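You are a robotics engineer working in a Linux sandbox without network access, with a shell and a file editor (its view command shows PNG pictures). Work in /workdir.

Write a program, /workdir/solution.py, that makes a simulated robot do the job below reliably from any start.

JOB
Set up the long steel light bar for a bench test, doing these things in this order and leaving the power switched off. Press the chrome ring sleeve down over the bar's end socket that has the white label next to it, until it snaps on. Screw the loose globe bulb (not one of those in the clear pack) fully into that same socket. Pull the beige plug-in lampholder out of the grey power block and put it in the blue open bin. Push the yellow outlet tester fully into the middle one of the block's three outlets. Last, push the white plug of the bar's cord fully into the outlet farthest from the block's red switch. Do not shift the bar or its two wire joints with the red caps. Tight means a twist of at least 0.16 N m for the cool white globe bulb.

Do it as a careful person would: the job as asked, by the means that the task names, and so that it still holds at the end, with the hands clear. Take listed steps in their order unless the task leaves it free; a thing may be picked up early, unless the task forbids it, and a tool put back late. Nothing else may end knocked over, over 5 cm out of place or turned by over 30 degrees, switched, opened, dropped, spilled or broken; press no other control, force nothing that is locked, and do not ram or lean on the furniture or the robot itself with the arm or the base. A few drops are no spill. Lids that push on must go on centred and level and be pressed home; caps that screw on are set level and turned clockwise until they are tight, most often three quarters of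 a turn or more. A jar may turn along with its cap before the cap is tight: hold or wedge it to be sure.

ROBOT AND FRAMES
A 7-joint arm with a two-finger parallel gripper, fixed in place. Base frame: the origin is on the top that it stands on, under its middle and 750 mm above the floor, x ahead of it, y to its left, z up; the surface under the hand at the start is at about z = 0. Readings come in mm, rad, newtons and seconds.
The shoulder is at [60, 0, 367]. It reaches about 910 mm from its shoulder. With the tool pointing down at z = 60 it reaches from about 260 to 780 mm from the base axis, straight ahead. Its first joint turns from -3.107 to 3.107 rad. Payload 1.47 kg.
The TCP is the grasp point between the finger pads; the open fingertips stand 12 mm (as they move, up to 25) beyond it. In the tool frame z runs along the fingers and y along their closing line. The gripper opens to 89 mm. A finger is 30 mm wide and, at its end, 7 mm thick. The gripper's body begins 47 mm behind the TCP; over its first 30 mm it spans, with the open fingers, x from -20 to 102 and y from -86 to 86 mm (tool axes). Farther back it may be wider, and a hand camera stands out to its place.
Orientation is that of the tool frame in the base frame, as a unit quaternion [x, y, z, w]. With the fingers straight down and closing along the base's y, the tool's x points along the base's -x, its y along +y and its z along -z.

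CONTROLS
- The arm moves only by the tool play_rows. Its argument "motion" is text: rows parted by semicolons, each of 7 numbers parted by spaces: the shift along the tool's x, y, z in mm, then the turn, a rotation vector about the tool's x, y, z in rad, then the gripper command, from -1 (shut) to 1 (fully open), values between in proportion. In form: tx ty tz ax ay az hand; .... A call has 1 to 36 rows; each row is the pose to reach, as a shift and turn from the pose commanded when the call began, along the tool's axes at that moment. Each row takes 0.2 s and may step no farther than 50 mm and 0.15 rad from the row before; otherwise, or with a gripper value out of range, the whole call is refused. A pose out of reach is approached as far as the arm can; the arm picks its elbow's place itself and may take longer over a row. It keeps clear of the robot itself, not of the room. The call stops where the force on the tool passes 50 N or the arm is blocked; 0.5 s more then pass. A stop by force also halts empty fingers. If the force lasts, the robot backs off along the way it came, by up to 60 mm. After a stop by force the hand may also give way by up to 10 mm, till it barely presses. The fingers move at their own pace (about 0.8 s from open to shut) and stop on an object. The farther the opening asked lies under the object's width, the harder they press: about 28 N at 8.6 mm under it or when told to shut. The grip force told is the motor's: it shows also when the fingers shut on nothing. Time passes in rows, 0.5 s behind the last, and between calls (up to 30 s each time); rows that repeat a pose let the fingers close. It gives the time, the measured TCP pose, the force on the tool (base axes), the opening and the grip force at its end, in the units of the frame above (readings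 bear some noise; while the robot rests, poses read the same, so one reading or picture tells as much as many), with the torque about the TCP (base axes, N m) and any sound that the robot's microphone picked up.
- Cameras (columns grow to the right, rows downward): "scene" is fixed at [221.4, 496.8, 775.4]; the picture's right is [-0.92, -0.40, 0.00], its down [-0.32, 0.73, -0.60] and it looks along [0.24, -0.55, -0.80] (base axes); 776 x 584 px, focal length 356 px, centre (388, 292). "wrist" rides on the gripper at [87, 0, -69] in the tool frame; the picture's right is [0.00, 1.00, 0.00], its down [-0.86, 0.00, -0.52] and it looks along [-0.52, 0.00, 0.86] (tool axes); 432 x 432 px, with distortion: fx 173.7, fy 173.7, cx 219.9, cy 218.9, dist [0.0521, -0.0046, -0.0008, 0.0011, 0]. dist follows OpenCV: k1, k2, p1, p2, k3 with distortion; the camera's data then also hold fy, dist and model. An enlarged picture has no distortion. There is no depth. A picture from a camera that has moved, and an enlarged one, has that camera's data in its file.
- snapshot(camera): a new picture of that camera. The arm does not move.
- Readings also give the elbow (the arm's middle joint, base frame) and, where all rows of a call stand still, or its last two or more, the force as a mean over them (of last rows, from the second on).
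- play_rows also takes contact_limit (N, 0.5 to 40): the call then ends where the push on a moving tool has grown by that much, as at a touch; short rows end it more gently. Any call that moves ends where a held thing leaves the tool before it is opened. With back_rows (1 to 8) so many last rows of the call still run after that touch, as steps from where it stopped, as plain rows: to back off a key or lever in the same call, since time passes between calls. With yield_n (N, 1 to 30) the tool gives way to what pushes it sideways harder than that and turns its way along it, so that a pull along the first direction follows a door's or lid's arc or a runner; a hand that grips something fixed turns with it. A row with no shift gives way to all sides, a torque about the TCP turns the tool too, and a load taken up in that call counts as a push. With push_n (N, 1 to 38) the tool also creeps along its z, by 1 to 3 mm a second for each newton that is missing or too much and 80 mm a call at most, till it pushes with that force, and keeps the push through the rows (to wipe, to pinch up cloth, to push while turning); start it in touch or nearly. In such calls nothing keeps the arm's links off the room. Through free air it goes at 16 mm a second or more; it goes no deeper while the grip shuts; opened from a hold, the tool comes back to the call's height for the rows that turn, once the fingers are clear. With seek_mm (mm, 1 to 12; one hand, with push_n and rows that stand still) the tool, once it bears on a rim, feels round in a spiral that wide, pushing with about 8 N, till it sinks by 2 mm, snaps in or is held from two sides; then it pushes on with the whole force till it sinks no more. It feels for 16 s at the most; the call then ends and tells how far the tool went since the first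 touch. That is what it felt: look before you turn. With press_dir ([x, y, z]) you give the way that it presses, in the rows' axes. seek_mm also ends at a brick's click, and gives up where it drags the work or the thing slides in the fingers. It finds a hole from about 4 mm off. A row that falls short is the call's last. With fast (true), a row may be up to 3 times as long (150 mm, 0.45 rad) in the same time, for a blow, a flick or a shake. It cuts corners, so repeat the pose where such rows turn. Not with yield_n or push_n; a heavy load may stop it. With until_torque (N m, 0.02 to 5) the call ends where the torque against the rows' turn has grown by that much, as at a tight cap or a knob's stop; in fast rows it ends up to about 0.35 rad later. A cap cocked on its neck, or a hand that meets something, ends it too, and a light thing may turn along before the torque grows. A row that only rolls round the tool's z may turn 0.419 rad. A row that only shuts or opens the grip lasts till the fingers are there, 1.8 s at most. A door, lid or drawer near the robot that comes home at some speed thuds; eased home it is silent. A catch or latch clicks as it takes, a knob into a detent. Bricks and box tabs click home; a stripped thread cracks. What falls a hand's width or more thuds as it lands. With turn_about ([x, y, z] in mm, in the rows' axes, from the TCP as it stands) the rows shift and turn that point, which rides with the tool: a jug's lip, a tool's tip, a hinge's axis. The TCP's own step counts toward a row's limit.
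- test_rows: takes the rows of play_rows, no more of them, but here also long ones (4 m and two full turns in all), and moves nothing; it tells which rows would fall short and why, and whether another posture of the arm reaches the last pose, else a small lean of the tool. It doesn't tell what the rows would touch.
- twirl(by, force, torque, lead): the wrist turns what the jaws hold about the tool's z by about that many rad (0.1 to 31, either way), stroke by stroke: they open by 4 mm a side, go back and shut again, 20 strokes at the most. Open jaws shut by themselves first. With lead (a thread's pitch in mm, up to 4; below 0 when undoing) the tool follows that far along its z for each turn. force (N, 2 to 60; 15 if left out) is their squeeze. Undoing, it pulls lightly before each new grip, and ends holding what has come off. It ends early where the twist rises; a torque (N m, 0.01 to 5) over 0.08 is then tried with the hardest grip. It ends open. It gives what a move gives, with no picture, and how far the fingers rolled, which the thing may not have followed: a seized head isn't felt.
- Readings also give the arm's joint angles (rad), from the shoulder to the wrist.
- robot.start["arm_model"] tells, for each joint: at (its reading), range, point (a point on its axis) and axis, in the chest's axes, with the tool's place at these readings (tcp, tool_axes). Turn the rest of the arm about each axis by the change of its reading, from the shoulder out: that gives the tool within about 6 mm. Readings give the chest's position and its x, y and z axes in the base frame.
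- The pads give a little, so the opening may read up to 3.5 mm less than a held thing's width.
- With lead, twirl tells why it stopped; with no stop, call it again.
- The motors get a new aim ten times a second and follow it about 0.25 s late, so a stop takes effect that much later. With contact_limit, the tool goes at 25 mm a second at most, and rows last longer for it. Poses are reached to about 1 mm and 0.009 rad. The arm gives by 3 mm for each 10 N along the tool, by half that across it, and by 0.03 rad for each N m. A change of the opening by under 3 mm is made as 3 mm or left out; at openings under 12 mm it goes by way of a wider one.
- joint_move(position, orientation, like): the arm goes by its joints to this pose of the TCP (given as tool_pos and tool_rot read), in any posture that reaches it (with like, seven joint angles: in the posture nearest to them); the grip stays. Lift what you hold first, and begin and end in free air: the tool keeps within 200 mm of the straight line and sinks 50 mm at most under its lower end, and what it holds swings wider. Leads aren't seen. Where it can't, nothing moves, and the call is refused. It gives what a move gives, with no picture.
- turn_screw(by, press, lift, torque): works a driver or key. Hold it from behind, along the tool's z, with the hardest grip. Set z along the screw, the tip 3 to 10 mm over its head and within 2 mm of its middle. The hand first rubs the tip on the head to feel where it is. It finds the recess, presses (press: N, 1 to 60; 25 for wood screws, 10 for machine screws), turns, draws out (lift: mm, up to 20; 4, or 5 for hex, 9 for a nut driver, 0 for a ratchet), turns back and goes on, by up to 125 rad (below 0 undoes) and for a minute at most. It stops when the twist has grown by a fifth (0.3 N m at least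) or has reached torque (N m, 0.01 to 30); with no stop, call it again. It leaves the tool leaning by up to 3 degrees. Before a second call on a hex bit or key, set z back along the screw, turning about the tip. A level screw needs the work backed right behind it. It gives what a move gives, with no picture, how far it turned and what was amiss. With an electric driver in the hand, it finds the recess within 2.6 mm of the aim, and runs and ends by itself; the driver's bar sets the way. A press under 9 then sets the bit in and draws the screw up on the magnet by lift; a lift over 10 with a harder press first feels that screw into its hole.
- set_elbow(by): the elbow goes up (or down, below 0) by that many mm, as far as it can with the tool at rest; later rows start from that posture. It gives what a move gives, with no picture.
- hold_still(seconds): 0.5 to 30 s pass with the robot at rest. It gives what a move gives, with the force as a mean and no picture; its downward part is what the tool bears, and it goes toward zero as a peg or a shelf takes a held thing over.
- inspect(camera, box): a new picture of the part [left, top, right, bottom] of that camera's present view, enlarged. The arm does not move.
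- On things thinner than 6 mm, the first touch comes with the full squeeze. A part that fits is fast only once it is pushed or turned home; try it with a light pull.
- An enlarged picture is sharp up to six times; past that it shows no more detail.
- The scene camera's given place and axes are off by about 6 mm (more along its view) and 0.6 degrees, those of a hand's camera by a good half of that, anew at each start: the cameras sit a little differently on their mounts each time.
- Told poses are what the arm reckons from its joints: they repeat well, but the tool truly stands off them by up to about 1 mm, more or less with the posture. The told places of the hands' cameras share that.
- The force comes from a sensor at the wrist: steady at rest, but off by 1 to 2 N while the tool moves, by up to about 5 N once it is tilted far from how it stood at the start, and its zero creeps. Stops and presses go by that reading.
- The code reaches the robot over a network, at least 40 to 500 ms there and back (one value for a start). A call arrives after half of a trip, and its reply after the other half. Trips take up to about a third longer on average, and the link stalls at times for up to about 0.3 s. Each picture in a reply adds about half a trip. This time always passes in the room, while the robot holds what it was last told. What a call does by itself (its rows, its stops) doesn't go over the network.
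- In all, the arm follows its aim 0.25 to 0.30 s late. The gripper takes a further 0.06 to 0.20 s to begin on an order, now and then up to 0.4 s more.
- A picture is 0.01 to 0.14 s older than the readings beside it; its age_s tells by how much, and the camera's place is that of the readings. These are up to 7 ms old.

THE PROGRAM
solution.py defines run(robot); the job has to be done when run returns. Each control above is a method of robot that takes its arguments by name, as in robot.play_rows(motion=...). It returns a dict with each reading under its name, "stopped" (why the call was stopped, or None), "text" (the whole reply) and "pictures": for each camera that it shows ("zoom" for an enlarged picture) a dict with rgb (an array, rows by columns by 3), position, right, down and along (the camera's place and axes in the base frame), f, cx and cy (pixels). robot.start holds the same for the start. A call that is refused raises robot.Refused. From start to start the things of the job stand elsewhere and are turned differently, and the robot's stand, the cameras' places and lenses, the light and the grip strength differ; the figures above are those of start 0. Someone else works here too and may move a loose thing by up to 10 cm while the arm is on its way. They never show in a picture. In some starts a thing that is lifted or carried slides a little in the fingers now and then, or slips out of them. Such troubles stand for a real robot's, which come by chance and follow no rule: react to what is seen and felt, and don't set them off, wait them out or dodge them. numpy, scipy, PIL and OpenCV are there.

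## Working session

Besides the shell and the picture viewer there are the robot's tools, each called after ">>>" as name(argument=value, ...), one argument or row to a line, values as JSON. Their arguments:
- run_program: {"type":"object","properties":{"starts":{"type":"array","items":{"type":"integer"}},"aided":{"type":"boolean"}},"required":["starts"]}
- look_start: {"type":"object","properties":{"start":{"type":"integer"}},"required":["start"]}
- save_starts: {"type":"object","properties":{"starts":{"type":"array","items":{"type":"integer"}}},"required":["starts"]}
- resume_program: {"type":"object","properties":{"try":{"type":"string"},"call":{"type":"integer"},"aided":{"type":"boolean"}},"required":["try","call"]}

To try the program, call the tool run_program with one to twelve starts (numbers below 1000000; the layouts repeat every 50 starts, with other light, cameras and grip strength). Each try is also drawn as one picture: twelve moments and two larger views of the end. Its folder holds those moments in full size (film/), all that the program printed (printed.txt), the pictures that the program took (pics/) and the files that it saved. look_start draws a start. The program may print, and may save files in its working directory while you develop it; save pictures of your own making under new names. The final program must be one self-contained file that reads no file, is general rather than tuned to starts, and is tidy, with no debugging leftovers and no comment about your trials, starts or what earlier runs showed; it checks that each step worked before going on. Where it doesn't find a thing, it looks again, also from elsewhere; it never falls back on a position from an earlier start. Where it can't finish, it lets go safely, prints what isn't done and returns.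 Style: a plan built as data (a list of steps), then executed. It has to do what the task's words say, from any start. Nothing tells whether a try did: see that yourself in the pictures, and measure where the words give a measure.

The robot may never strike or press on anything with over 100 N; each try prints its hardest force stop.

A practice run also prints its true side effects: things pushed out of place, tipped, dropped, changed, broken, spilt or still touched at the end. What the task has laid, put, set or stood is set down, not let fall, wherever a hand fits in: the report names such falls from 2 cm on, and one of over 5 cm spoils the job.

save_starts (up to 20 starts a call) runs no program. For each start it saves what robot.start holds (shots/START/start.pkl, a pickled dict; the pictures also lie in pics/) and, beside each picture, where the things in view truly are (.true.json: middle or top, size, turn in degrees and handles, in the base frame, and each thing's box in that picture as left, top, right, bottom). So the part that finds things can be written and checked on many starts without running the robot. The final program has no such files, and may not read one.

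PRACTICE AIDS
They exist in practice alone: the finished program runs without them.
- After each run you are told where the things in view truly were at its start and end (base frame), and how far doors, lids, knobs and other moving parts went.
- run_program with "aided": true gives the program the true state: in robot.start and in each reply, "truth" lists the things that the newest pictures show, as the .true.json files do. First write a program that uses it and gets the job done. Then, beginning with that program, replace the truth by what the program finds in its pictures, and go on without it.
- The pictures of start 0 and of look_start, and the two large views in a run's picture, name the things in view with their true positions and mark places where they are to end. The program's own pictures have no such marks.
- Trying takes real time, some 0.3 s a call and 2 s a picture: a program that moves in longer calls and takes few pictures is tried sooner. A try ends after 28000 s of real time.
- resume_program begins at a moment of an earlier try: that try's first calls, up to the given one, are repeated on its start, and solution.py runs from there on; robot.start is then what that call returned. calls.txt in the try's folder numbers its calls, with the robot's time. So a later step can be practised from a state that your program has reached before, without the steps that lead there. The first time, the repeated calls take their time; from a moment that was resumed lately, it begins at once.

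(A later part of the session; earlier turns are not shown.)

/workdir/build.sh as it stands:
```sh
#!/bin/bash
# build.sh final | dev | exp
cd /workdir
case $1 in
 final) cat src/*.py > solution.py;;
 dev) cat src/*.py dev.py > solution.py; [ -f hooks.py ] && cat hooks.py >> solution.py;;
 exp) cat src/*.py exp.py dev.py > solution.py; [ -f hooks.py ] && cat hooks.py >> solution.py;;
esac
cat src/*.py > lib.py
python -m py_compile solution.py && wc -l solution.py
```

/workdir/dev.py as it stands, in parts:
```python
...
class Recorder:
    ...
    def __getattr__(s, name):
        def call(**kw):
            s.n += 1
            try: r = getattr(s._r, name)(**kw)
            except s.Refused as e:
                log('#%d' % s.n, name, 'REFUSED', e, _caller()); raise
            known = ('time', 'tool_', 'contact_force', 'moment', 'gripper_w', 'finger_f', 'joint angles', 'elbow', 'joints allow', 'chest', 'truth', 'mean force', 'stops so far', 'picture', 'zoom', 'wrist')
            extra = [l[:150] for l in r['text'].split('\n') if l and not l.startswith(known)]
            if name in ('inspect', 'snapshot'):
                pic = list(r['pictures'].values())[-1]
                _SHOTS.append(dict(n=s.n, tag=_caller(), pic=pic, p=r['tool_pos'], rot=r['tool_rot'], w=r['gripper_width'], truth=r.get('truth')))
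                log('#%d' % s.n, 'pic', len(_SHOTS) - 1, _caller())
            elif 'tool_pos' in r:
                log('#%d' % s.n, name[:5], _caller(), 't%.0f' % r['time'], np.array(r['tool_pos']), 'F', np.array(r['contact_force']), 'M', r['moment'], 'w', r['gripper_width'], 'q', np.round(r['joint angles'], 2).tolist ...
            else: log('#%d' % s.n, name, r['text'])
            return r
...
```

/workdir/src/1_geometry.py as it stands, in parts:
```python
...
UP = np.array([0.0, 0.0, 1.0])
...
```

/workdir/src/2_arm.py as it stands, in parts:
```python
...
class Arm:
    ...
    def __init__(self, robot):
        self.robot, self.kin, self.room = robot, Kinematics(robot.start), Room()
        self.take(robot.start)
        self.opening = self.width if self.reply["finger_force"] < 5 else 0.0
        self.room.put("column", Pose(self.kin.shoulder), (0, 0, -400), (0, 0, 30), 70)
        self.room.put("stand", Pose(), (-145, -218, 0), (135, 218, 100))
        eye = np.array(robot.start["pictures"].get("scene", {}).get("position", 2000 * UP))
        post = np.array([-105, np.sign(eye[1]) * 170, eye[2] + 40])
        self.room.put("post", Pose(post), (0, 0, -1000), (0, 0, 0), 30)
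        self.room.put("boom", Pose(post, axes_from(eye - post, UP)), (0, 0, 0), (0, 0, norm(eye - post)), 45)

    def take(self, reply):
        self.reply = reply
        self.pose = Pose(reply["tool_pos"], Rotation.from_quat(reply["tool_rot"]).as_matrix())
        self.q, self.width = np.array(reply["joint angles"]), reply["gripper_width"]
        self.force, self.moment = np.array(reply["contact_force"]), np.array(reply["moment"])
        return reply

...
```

>>> run_program(
  starts=[100,2,9],
  aided=true,
)

```text
start 100: the program ran to its end; ended at 0 s after 1 calls; force stops 0; side effects: none; picture: runs/043_start100/film.png
truly, at the start (base frame, mm): fourth lampholder middle [279.0, 203.0, 17.0], turned to 0.0 degrees (shut -2.0, open 2.0); plug-in lampholder middle [240.0, -295.0, 53.0], turned -90.0 degrees; parts bin top [442.0, -271.0, 4.0], turned -6.0 degrees; outlet tester middle [328.0, -91.0, 14.0], turned -107.0 degrees; middle bench outlet middle [240.0, -245.0, 31.0], turned -90.0 degrees; extension cord plug middle [71.0, 320.0, 8.0], turned -91.0 degrees; left bench outlet middle [240.0, -195.0, 31.0], turned -90.0 degrees; power block switch middle [240.0, -392.0, 44.0], turned to -12.0 degrees (shut -12.0, open 12.0); test button middle [250.0, -334.0, 42.0], slid to -0.0 (shut 0.0, open 3.0); dimmer knob middle [240.0, -463.0, 47.0], turned to 135.0 degrees (shut -135.0, open 135.0); reset button middle [230.0, -334.0, 42.0], slid to -0.0 (shut 0.0, open 3.0); cross screwdriver middle [345.0, -475.0, 15.0], turned -84.0 degrees; voltage pen button middle [338.0, -264.0, 20.0], slid to -0.0 (shut 0.0, open 2.0); parts bin middle [442.0, -271.0, 38.0], turned -6.0 degrees; voltage pen middle [335.0, -250.0,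 9.0], turned 99.0 degrees; pliers middle [183.0, -499.0, 8.0], turned 88.0 degrees
truly, at the end (base frame, mm): fourth lampholder middle [279.0, 203.0, 17.0], turned to 0.0 degrees (shut -2.0, open 2.0); plug-in lampholder middle [240.0, -295.0, 53.0], turned -90.0 degrees; parts bin top [442.0, -271.0, 4.0], turned -6.0 degrees; outlet tester middle [328.0, -91.0, 14.0], turned -107.0 degrees; middle bench outlet middle [240.0, -245.0, 31.0], turned -90.0 degrees; extension cord plug middle [71.0, 320.0, 8.0], turned -91.0 degrees; left bench outlet middle [240.0, -195.0, 31.0], turned -90.0 degrees; power block switch middle [240.0, -392.0, 44.0], turned to -12.0 degrees (shut -12.0, open 12.0); test button middle [250.0, -334.0, 42.0], slid to -0.0 (shut 0.0, open 3.0); dimmer knob middle [240.0, -463.0, 47.0], turned to 135.0 degrees (shut -135.0, open 135.0); reset button middle [230.0, -334.0, 42.0], slid to -0.0 (shut 0.0, open 3.0); cross screwdriver middle [345.0, -475.0, 15.0], turned -84.0 degrees; voltage pen button middle [338.0, -264.0, 20.0], slid to -0.0 (shut 0.0, open 2.0); parts bin middle [442.0, -271.0, 38.0], turned -6.0 degrees; voltage pen middle [335.0, -250.0, 9.0], turned 99.0 degrees; pliers middle [183.0, -499.0, 8.0], turned 88.0 degrees
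truly, parts that move: fourth lampholder turns from -2 (shut) to 2 (open) degrees: 0 at the start, 0 to 0 on the way, 0 at the end; power block switch turns from -12 (shut) to 12 (open) degrees: -12 at the start, -12 to -12 on the way, -12 at the end; test button slides from 0 (shut) to 3 (open) mm: -0 at the start, -0 to -0 on the way, -0 at the end; dimmer knob turns from -135 (shut) to 135 (open) degrees: 135 at the start, 135 to 135 on the way, 135 at the end; reset button slides from 0 (shut) to 3 (open) mm: -0 at the start, -0 to -0 on the way, -0 at the end; voltage pen button slides from 0 (shut) to 2 (open) mm: -0 at the start, -0 to -0 on the way, -0 at the end
Traceback (most recent call last):
  File "solution.py", line 500, in run
    try: _run(Recorder(robot))
         ~~~~^^^^^^^^^^^^^^^^^
  File "solution.py", line 443, in run
    arm=Arm(robot); eye=Eye(arm)
                        ~~~^^^^^
  File "solution.py", line 416, in __init__
    self.lens = self.view_of(arm.robot.snapshot(camera="wrist"), "wrist")
                             ~~~~~~~~~~~~~~~~~~^^^^^^^^^^^^^^^^
  File "solution.py", line 491, in call
    _SHOTS.append(dict(n=s.n, tag=_caller(), pic=pic, p=r['tool_pos'], rot=r['tool_rot'], w=r['gripper_width'], truth=r.get('truth')))
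                                                        ~^^^^^^^^^^^^
KeyError: 'tool_pos'

start 2: the program ran to its end; ended at 0 s after 1 calls; force stops 0; side effects: none; picture: runs/043_start2/film.png
truly, at the start (base frame, mm): fourth lampholder middle [279.0, 603.0, 17.0], turned to 0.0 degrees (shut -2.0, open 2.0); plug-in lampholder middle [240.0, 105.0, 53.0], turned -90.0 degrees; parts bin top [423.0, 158.0, 4.0], turned 178.0 degrees; outlet tester middle [329.0, 309.0, 14.0], turned -107.0 degrees; middle bench outlet middle [240.0, 155.0, 31.0], turned -90.0 degrees; extension cord plug middle [71.0, 720.0, 8.0], turned -91.0 degrees; left bench outlet middle [240.0, 205.0, 31.0], turned -90.0 degrees; battery cap middle [325.0, 223.0, 10.0], turned 99.0 degrees; voltage pen middle [335.0, 150.0, 9.0], turned 99.0 degrees; reset button middle [230.0, 66.0, 42.0], slid to -0.0 (shut 0.0, open 3.0); parts bin middle [423.0, 158.0, 38.0], turned 178.0 degrees; cool white globe bulb middle [440.0, 450.0, 50.0], turned -90.0 degrees; power block switch middle [240.0, 8.0, 44.0], turned to -12.0 degrees (shut -12.0, open 12.0)
truly, at the end (base frame, mm): fourth lampholder middle [279.0, 603.0, 17.0], turned to 0.0 degrees (shut -2.0, open 2.0); plug-in lampholder middle [240.0, 105.0, 53.0], turned -90.0 degrees; parts bin top [423.0, 158.0, 4.0], turned 178.0 degrees; outlet tester middle [329.0, 309.0, 14.0], turned -107.0 degrees; middle bench outlet middle [240.0, 155.0, 31.0], turned -90.0 degrees; extension cord plug middle [71.0, 720.0, 8.0], turned -91.0 degrees; left bench outlet middle [240.0, 205.0, 31.0], turned -90.0 degrees; battery cap middle [325.0, 223.0, 10.0], turned 99.0 degrees; voltage pen middle [335.0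, 150.0, 9.0], turned 99.0 degrees; reset button middle [230.0, 66.0, 42.0], slid to -0.0 (shut 0.0, open 3.0); parts bin middle [423.0, 158.0, 38.0], turned 178.0 degrees; cool white globe bulb middle [440.0, 450.0, 50.0], turned -90.0 degrees; power block switch middle [240.0, 8.0, 44.0], turned to -12.0 degrees (shut -12.0, open 12.0)
truly, parts that move: fourth lampholder turns from -2 (shut) to 2 (open) degrees: 0 at the start, 0 to 0 on the way, 0 at the end; reset button slides from 0 (shut) to 3 (open) mm: -0 at the start, -0 to -0 on the way, -0 at the end; power block switch turns from -12 (shut) to 12 (open) degrees: -12 at the start, -12 to -12 on the way, -12 at the end
Traceback (most recent call last):
  File "solution.py", line 500, in run
    try: _run(Recorder(robot))
         ~~~~^^^^^^^^^^^^^^^^^
  File "solution.py", line 443, in run
    arm=Arm(robot); eye=Eye(arm)
                        ~~~^^^^^
  File "solution.py", line 416, in __init__
    self.lens = self.view_of(arm.robot.snapshot(camera="wrist"), "wrist")
                             ~~~~~~~~~~~~~~~~~~^^^^^^^^^^^^^^^^
  File "solution.py", line 491, in call
    _SHOTS.append(dict(n=s.n, tag=_caller(), pic=pic, p=r['tool_pos'], rot=r['tool_rot'], w=r['gripper_width'], truth=r.get('truth')))
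                                                        ~^^^^^^^^^^^^
KeyError: 'tool_pos'

start 9: the program ran to its end; ended at 0 s after 1 calls; force stops 0; side effects: none; picture: runs/043_start9/film.png
truly, at the start (base frame, mm): fourth lampholder middle [229.0, 253.0, 17.0], turned to 0.0 degrees (shut -2.0, open 2.0); plug-in lampholder middle [190.0, -245.0, 53.0], turned -90.0 degrees; parts bin top [410.0, -342.0, 4.0], turned -166.0 degrees; outlet tester middle [278.0, -41.0, 14.0], turned -107.0 degrees; middle bench outlet middle [190.0, -195.0, 31.0], turned -90.0 degrees; extension cord plug middle [21.0, 370.0, 8.0], turned -91.0 degrees; left bench outlet middle [190.0, -145.0, 31.0], turned -90.0 degrees; cool white globe bulb middle [390.0, 100.0, 50.0], turned -90.0 degrees; packed mirror middle [573.0, 407.0, 280.0], turned -90.0 degrees; mounting crossbar middle [325.0, 259.0, 1.0], turned -111.0 degrees; chrome socket sleeve middle [398.0, 327.0, 11.0], turned -90.0 degrees
truly, at the end (base frame, mm): fourth lampholder middle [229.0, 253.0, 17.0], turned to 0.0 degrees (shut -2.0, open 2.0); plug-in lampholder middle [190.0, -245.0, 53.0], turned -90.0 degrees; parts bin top [410.0, -342.0, 4.0], turned -166.0 degrees; outlet tester middle [278.0, -41.0, 14.0], turned -107.0 degrees; middle bench outlet middle [190.0, -195.0, 31.0], turned -90.0 degrees; extension cord plug middle [21.0, 370.0, 8.0], turned -91.0 degrees; left bench outlet middle [190.0, -145.0, 31.0], turned -90.0 degrees; cool white globe bulb middle [390.0, 100.0, 50.0], turned -90.0 degrees; packed mirror middle [573.0, 407.0, 280.0], turned -90.0 degrees; mounting crossbar middle [325.0, 259.0, 1.0], turned -111.0 degrees; chrome socket sleeve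 middle [398.0, 327.0, 11.0], turned -90.0 degrees
truly, parts that move: fourth lampholder turns from -2 (shut) to 2 (open) degrees: 0 at the start, 0 to 0 on the way, 0 at the end
Traceback (most recent call last):
  File "solution.py", line 500, in run
    try: _run(Recorder(robot))
         ~~~~^^^^^^^^^^^^^^^^^
  File "solution.py", line 443, in run
    arm=Arm(robot); eye=Eye(arm)
                        ~~~^^^^^
  File "solution.py", line 416, in __init__
    self.lens = self.view_of(arm.robot.snapshot(camera="wrist"), "wrist")
                             ~~~~~~~~~~~~~~~~~~^^^^^^^^^^^^^^^^
  File "solution.py", line 491, in call
    _SHOTS.append(dict(n=s.n, tag=_caller(), pic=pic, p=r['tool_pos'], rot=r['tool_rot'], w=r['gripper_width'], truth=r.get('truth')))
                                                        ~^^^^^^^^^^^^
KeyError: 'tool_pos'
```

```bash
cd /workdir; python - <<'E'
import re
p='src/3_eye.py'; s=open(p).read()
s=s.replace('''self.view_of(arm.robot.snapshot(camera="wrist"), "wrist")

    def view_of(self, reply, name):
        self.arm.take(reply)
''','''self.view_of(arm.robot.start, "wrist")

    def view_of(self, reply, name):
''')
open(p,'w').write(s)
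p='src/2_arm.py'; s=open(p).read()
s=s.replace('''robot.start["pictures"].get("scene", {}).get("position", 2000 * UP))''','''robot.start["pictures"]["scene"]["position"])''')
open(p,'w').write(s)
p='dev.py'; s=open(p).read()
s=s.replace("p=r['tool_pos'], rot=r['tool_rot'], w=r['gripper_width'],","p=s.last['tool_pos'], rot=s.last['tool_rot'], w=s.last['gripper_width'],")
s=s.replace("s.n = 0","s.n = 0; s.last = robot.start").replace("            elif 'tool_pos' in r:\n","            elif 'tool_pos' in r:\n                s.last = r\n")
open(p,'w').write(s)
E
./build.sh exp
```

```text
503 solution.py
```

>>> run_program(
  starts=[2],
  aided=true,
)

```text
start 2: the program ran to its end; ended at 63 s after 57 calls; force stops 0; side effects: none; picture: runs/044_start2/film.png
truly, at the start (base frame, mm): fourth lampholder middle [279.0, 603.0, 17.0], turned to 0.0 degrees (shut -2.0, open 2.0); plug-in lampholder middle [240.0, 105.0, 53.0], turned -90.0 degrees; parts bin top [423.0, 158.0, 4.0], turned 178.0 degrees; outlet tester middle [329.0, 309.0, 14.0], turned -107.0 degrees; middle bench outlet middle [240.0, 155.0, 31.0], turned -90.0 degrees; extension cord plug middle [71.0, 720.0, 8.0], turned -91.0 degrees; left bench outlet middle [240.0, 205.0, 31.0], turned -90.0 degrees; battery cap middle [325.0, 223.0, 10.0], turned 99.0 degrees; voltage pen middle [335.0, 150.0, 9.0], turned 99.0 degrees; reset button middle [230.0, 66.0, 42.0], slid to -0.0 (shut 0.0, open 3.0); parts bin middle [423.0, 158.0, 38.0], turned 178.0 degrees; cool white globe bulb middle [440.0, 450.0, 50.0], turned -90.0 degrees; power block switch middle [240.0, 8.0, 44.0], turned to -12.0 degrees (shut -12.0, open 12.0)
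truly, at the end (base frame, mm): fourth lampholder middle [279.0, 603.0, 17.0], turned to 0.0 degrees (shut -2.0, open 2.0); plug-in lampholder middle [240.0, 105.0, 53.0], turned -90.0 degrees; parts bin top [423.0, 158.0, 4.0], turned 178.0 degrees; outlet tester middle [329.0, 309.0, 14.0], turned -107.0 degrees; middle bench outlet middle [240.0, 155.0, 31.0], turned -90.0 degrees; extension cord plug middle [71.0, 720.0, 8.0], turned -91.0 degrees; left bench outlet middle [240.0, 205.0, 31.0], turned -90.0 degrees; neutral cord tail middle [181.0, 735.0, 3.0]; extension cord middle [169.0, 652.0, 5.0]; white wire splice middle [173.0, 785.0, 7.0], turned -152.0 degrees; split cord end middle [188.0, 688.0, 2.0], turned -90.0 degrees; wire nut middle [168.0, 795.0, 7.0], turned -152.0 degrees; live cord tail middle [197.0, 751.0, 3.0]; wire nut middle [179.0, 818.0, 7.0], turned -127.0 degrees; black wire splice middle [187.0, 812.0, 7.0], turned -127.0 degrees; white lead middle [244.0, 766.0, 30.0]
truly, parts that move: fourth lampholder turns from -2 (shut) to 2 (open) degrees: 0 at the start, 0 to 0 on the way, 0 at the end; reset button slides from 0 (shut) to 3 (open) mm: -0 at the start, -0 to -0 on the way, -0 at the end; power block switch turns from -12 (shut) to 12 (open) degrees: -12 at the start, -12 to -12 on the way, -12 at the end; dimmer knob turns from -135 (shut) to 135 (open) degrees: 135 at the start, 135 to 135 on the way, 135 at the end; test button slides from 0 (shut) to 3 (open) mm: -0 at the start, -0 to -0 on the way, -0 at the end; glass cleaner trigger turns from 0 (shut) to 20 (open) degrees: -0 at the start, -0 to -0 on the way, -0 at the end; voltage pen button slides from 0 (shut) to 2 (open) mm: -0 at the start, -0 to -0 on the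 way, -0 at the end; third lampholder turns from -2 (shut) to 2 (open) degrees: 0 at the start, 0 to 0 on the way, 0 at the end
```

```bash
cd /workdir; cut -c1-220 runs/044*/log.txt | sed 's/ M \[[^]]*\]//'
```

```text
OFFSET [  0. 400.   0.]
#1 joint go>travel t3 [200.8 301.8 311.2] F [-0.6  0.1 -0.1] w 88.9 q [1.11, -0.67, 0.02, 2.75, 0.02, 0.8, -0.01] 
#2 pic 0 wide
#3 joint go>travel t5 [324.6 202.4 310.7] F [-0.7  0.1 -0.3] w 88.9 q [0.63, -0.67, 0.02, 2.75, 0.02, 0.79, -0.02] 
#4 joint go>travel t6 [389.3  57.  311.2] F [-0.7  0.4 -0.2] w 88.9 q [0.18, -0.67, -0.0, 2.75, 0.0, 0.8, -0.0] 
#5 pic 1 wide
#6 joint go>travel t8 [ 373.9 -114.7  311.1] F [-0.6  0.4 -0.3] w 88.9 q [-0.34, -0.66, -0.01, 2.75, -0.0, 0.8, 0.0] 
#7 joint go>travel t9 [ 274.3 -256.1  310.9] F [-0.3  0.2  0. ] w 88.9 q [-0.87, -0.66, -0.0, 2.75, 0.0, 0.8, 0.0] 
#8 pic 2 wide
#9 joint see>go>travel t11 [ 375.4 -104.5  270.6] F [-0.4  0.1 -0.2] w 88.9 q [-0.32, -0.52, -0.0, 2.74, 0.0, 0.77, 0.0] 
#10 joint see>go>travel t13 [376.9  74.6 229.3] F [-0.2  0.2  0.1] w 88.9 q [0.22, -0.37, 0.01, 2.73, 0.0, 0.75, -0.0] 
#11 joint see>go>travel t15 [281.3 220.8 189.2] F [ 0.4  0.3 -0.1] w 88.9 q [0.76, -0.24, 0.02, 2.72, 0.01, 0.73, -0.01] 
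#12 pic 3 zoom
#13 joint see>go>travel t18 [235.8 189.8 133.5] F [0.3 0.2 0. ] w 88.9 q [0.83, -0.26, -0.01, 3.0, 0.04, 0.4, -1.23] 
#14 pic 4 zoom
#15 joint see>go>travel t22 [250.1 175.7 133.2] F [-0.2  0.1 -0.1] w 88.9 q [0.72, -0.26, 0.04, 3.0, -0.01, 0.4, 1.2] 
#16 pic 5 zoom
#17 joint see>go>travel t24 [293.1 213.5 219.6] F [-0.5  0.2 -0.2] w 88.9 q [0.71, -0.56, 0.06, 3.0, -0.0, 0.4, 1.2] 
#18 joint see>go>travel t25 [374.3 195.9 226.3] F [-0.8  0.  -0.7] w 88.9 q [0.48, -0.37, 0.04, 2.92, -0.49, 0.14, 0.86] 
#19 joint see>go>travel t26 [408.5 183.8 214.9] F [-1.   0.5 -0.5] w 88.9 q [0.23, -0.19, 0.02, 2.84, -1.04, -0.13, 0.6] 
#20 joint see>go>travel t28 [390.1 163.2 185.6] F [-0.9  0.9  0.3] w 88.9 q [0.17, -0.0, -0.17, 2.77, -1.5, -0.38, 0.23] 
#21 joint see>go>travel t29 [320.6 125.5 162.5] F [-0.4  0.1  0.4] w 88.9 q [-0.18, 0.18, -0.08, 2.7, -2.01, -0.64, -0.08] 
#22 joint see>go>travel t30 [251.6 139.  102.5] F [0.3 0.1 0.4] w 88.9 q [-0.18, 0.48, -0.08, 2.7, -2.0, -0.64, -0.09] 
#23 pic 6 zoom
#24 joint see>go>travel t32 [321.6 126.3 163. ] F [-0.7  0.2  0.2] w 88.9 q [-0.17, 0.18, -0.08, 2.7, -2.0, -0.64, -0.09] 
#25 joint see>go>travel t33 [394.6 174.  198.6] F [-1.   0.3  0.2] w 88.9 q [-0.02, -0.07, 0.1, 2.77, -1.49, -0.31, -0.44] 
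#26 joint see>go>travel t35 [399.6 210.8 250.7] F [-1.5  0.5 -0.2] w 88.9 q [0.44, -0.33, -0.03, 2.83, -1.05, 0.04, -0.74] 
#27 joint see>go>travel t36 [335.8 236.7 276.7] F [-1.1  0.6 -0.2] w 88.9 q [0.75, -0.58, -0.01, 2.9, -0.57, 0.38, -1.06] 
#28 joint see>go>travel t38 [211.5 250.2 271.5] F [-0.8  0.3  0.3] w 88.9 q [1.06, -0.84, 0.0, 2.97, -0.11, 0.72, -1.38] 
#29 joint see>go>travel t39 [191.9 213.6 188.6] F [ 0.  -0.1 -0.2] w 88.9 q [1.06, -0.54, -0.01, 2.97, -0.1, 0.72, -1.39] 
#30 pic 7 zoom
#31 joint see>go>travel t40 [317.2 194.5 220.2] F [-0.5  0.1  0.1] w 88.9 q [0.66, -0.46, -0.0, 2.87, -0.04, 0.55, -0.7] 
#32 joint see>go>travel t42 [438.1  98.9 259.8] F [-1.4  0.7 -0.3] w 88.9 q [0.24, -0.38, 0.01, 2.77, 0.01, 0.39, -0.01] 
#33 pic 8 wide
#34 joint see>go>travel t44 [404.8 215.4 193. ] F [-0.5  0.8 -0.3] w 88.9 q [0.57, -0.1, -0.01, 2.7, -0.01, 0.26, 0.01] 
#35 joint see>go>travel t45 [326.6 307.4 116.5] F [-0.6  0.1  0.3] w 88.9 q [0.84, 0.18, 0.01, 2.65, -0.01, 0.12, 0.0] 
#36 pic 9 wide
#37 pic 10 zoom
#38 joint see>go>travel t47 [340.8 321.3 242.8] F [-0.4  0.3  0.1] w 88.9 q [0.82, -0.09, 0.04, 2.43, -0.0, 0.7, 0.0] 
#39 joint see>go>travel t48 [305.  281.5 392.6] F [ 0.2  0.1 -0.4] w 88.9 q [0.8, -0.35, 0.04, 2.2, 0.02, 1.3, -0.01] 
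#40 joint see>go>travel t50 [386.1 380.6 302.1] F [-0.1  0.8  0.1] w 88.9 q [0.79, 0.07, 0.07, 2.06, -0.0, 0.93, 0.0] 
#41 joint see>go>travel t51 [440.8 451.5 173.2] F [0. 0. 0.] w 88.9 q [0.85, 0.48, 0.02, 1.92, -0.01, 0.55, 0.01] 
#42 pic 11 wide
#43 pic 12 zoom
#44 joint see>go>travel t53 [280.7 599.5 239.7] F [-0.6  0.2  0.1] w 88.9 q [1.2, 0.43, 0.02, 1.86, -0.02, 0.48, 0.0] 
#45 pic 13 wide
#46 pic 14 zoom
#47 joint see>go>travel t56 [277.7 598.1 135.1] F [-0.8  0.1  0.6] w 88.9 q [1.2, 0.68, 0.03, 1.72, -0.03, 0.55, 0.02] 
#48 pic 15 zoom
#49 joint see>go>travel t57 [361.4 645.7 128. ] F [-0.7  0.3 -0.1] w 88.9 q [1.13, 0.92, 0.01, 1.33, -0.02, 0.66, 0.01] 
#50 joint see>go>travel t58 [440.3 664.7 114.1] F [-0.9  0.5 -0.1] w 88.9 q [1.05, 1.16, 0.0, 0.93, 0.0, 0.77, 0.0] 
#51 pic 16 wide
#52 pic 17 zoom
#53 joint see>go>travel t60 [108.8 733.2 188.3] F [-0.7  0.4  0.2] w 88.9 q [1.5, 0.83, 0.01, 1.36, -0.02, 0.58, 0.01] 
#54 pic 18 wide
#55 pic 19 zoom
#56 joint see>go>travel t62 [ 72.8 715.1 102.8] F [-0.3  0.1  0.3] w 88.9 q [1.57, 1.0, -0.02, 1.23, 0.03, 0.71, -0.02] 
#57 pic 20 zoom
CPU 1.053702
```

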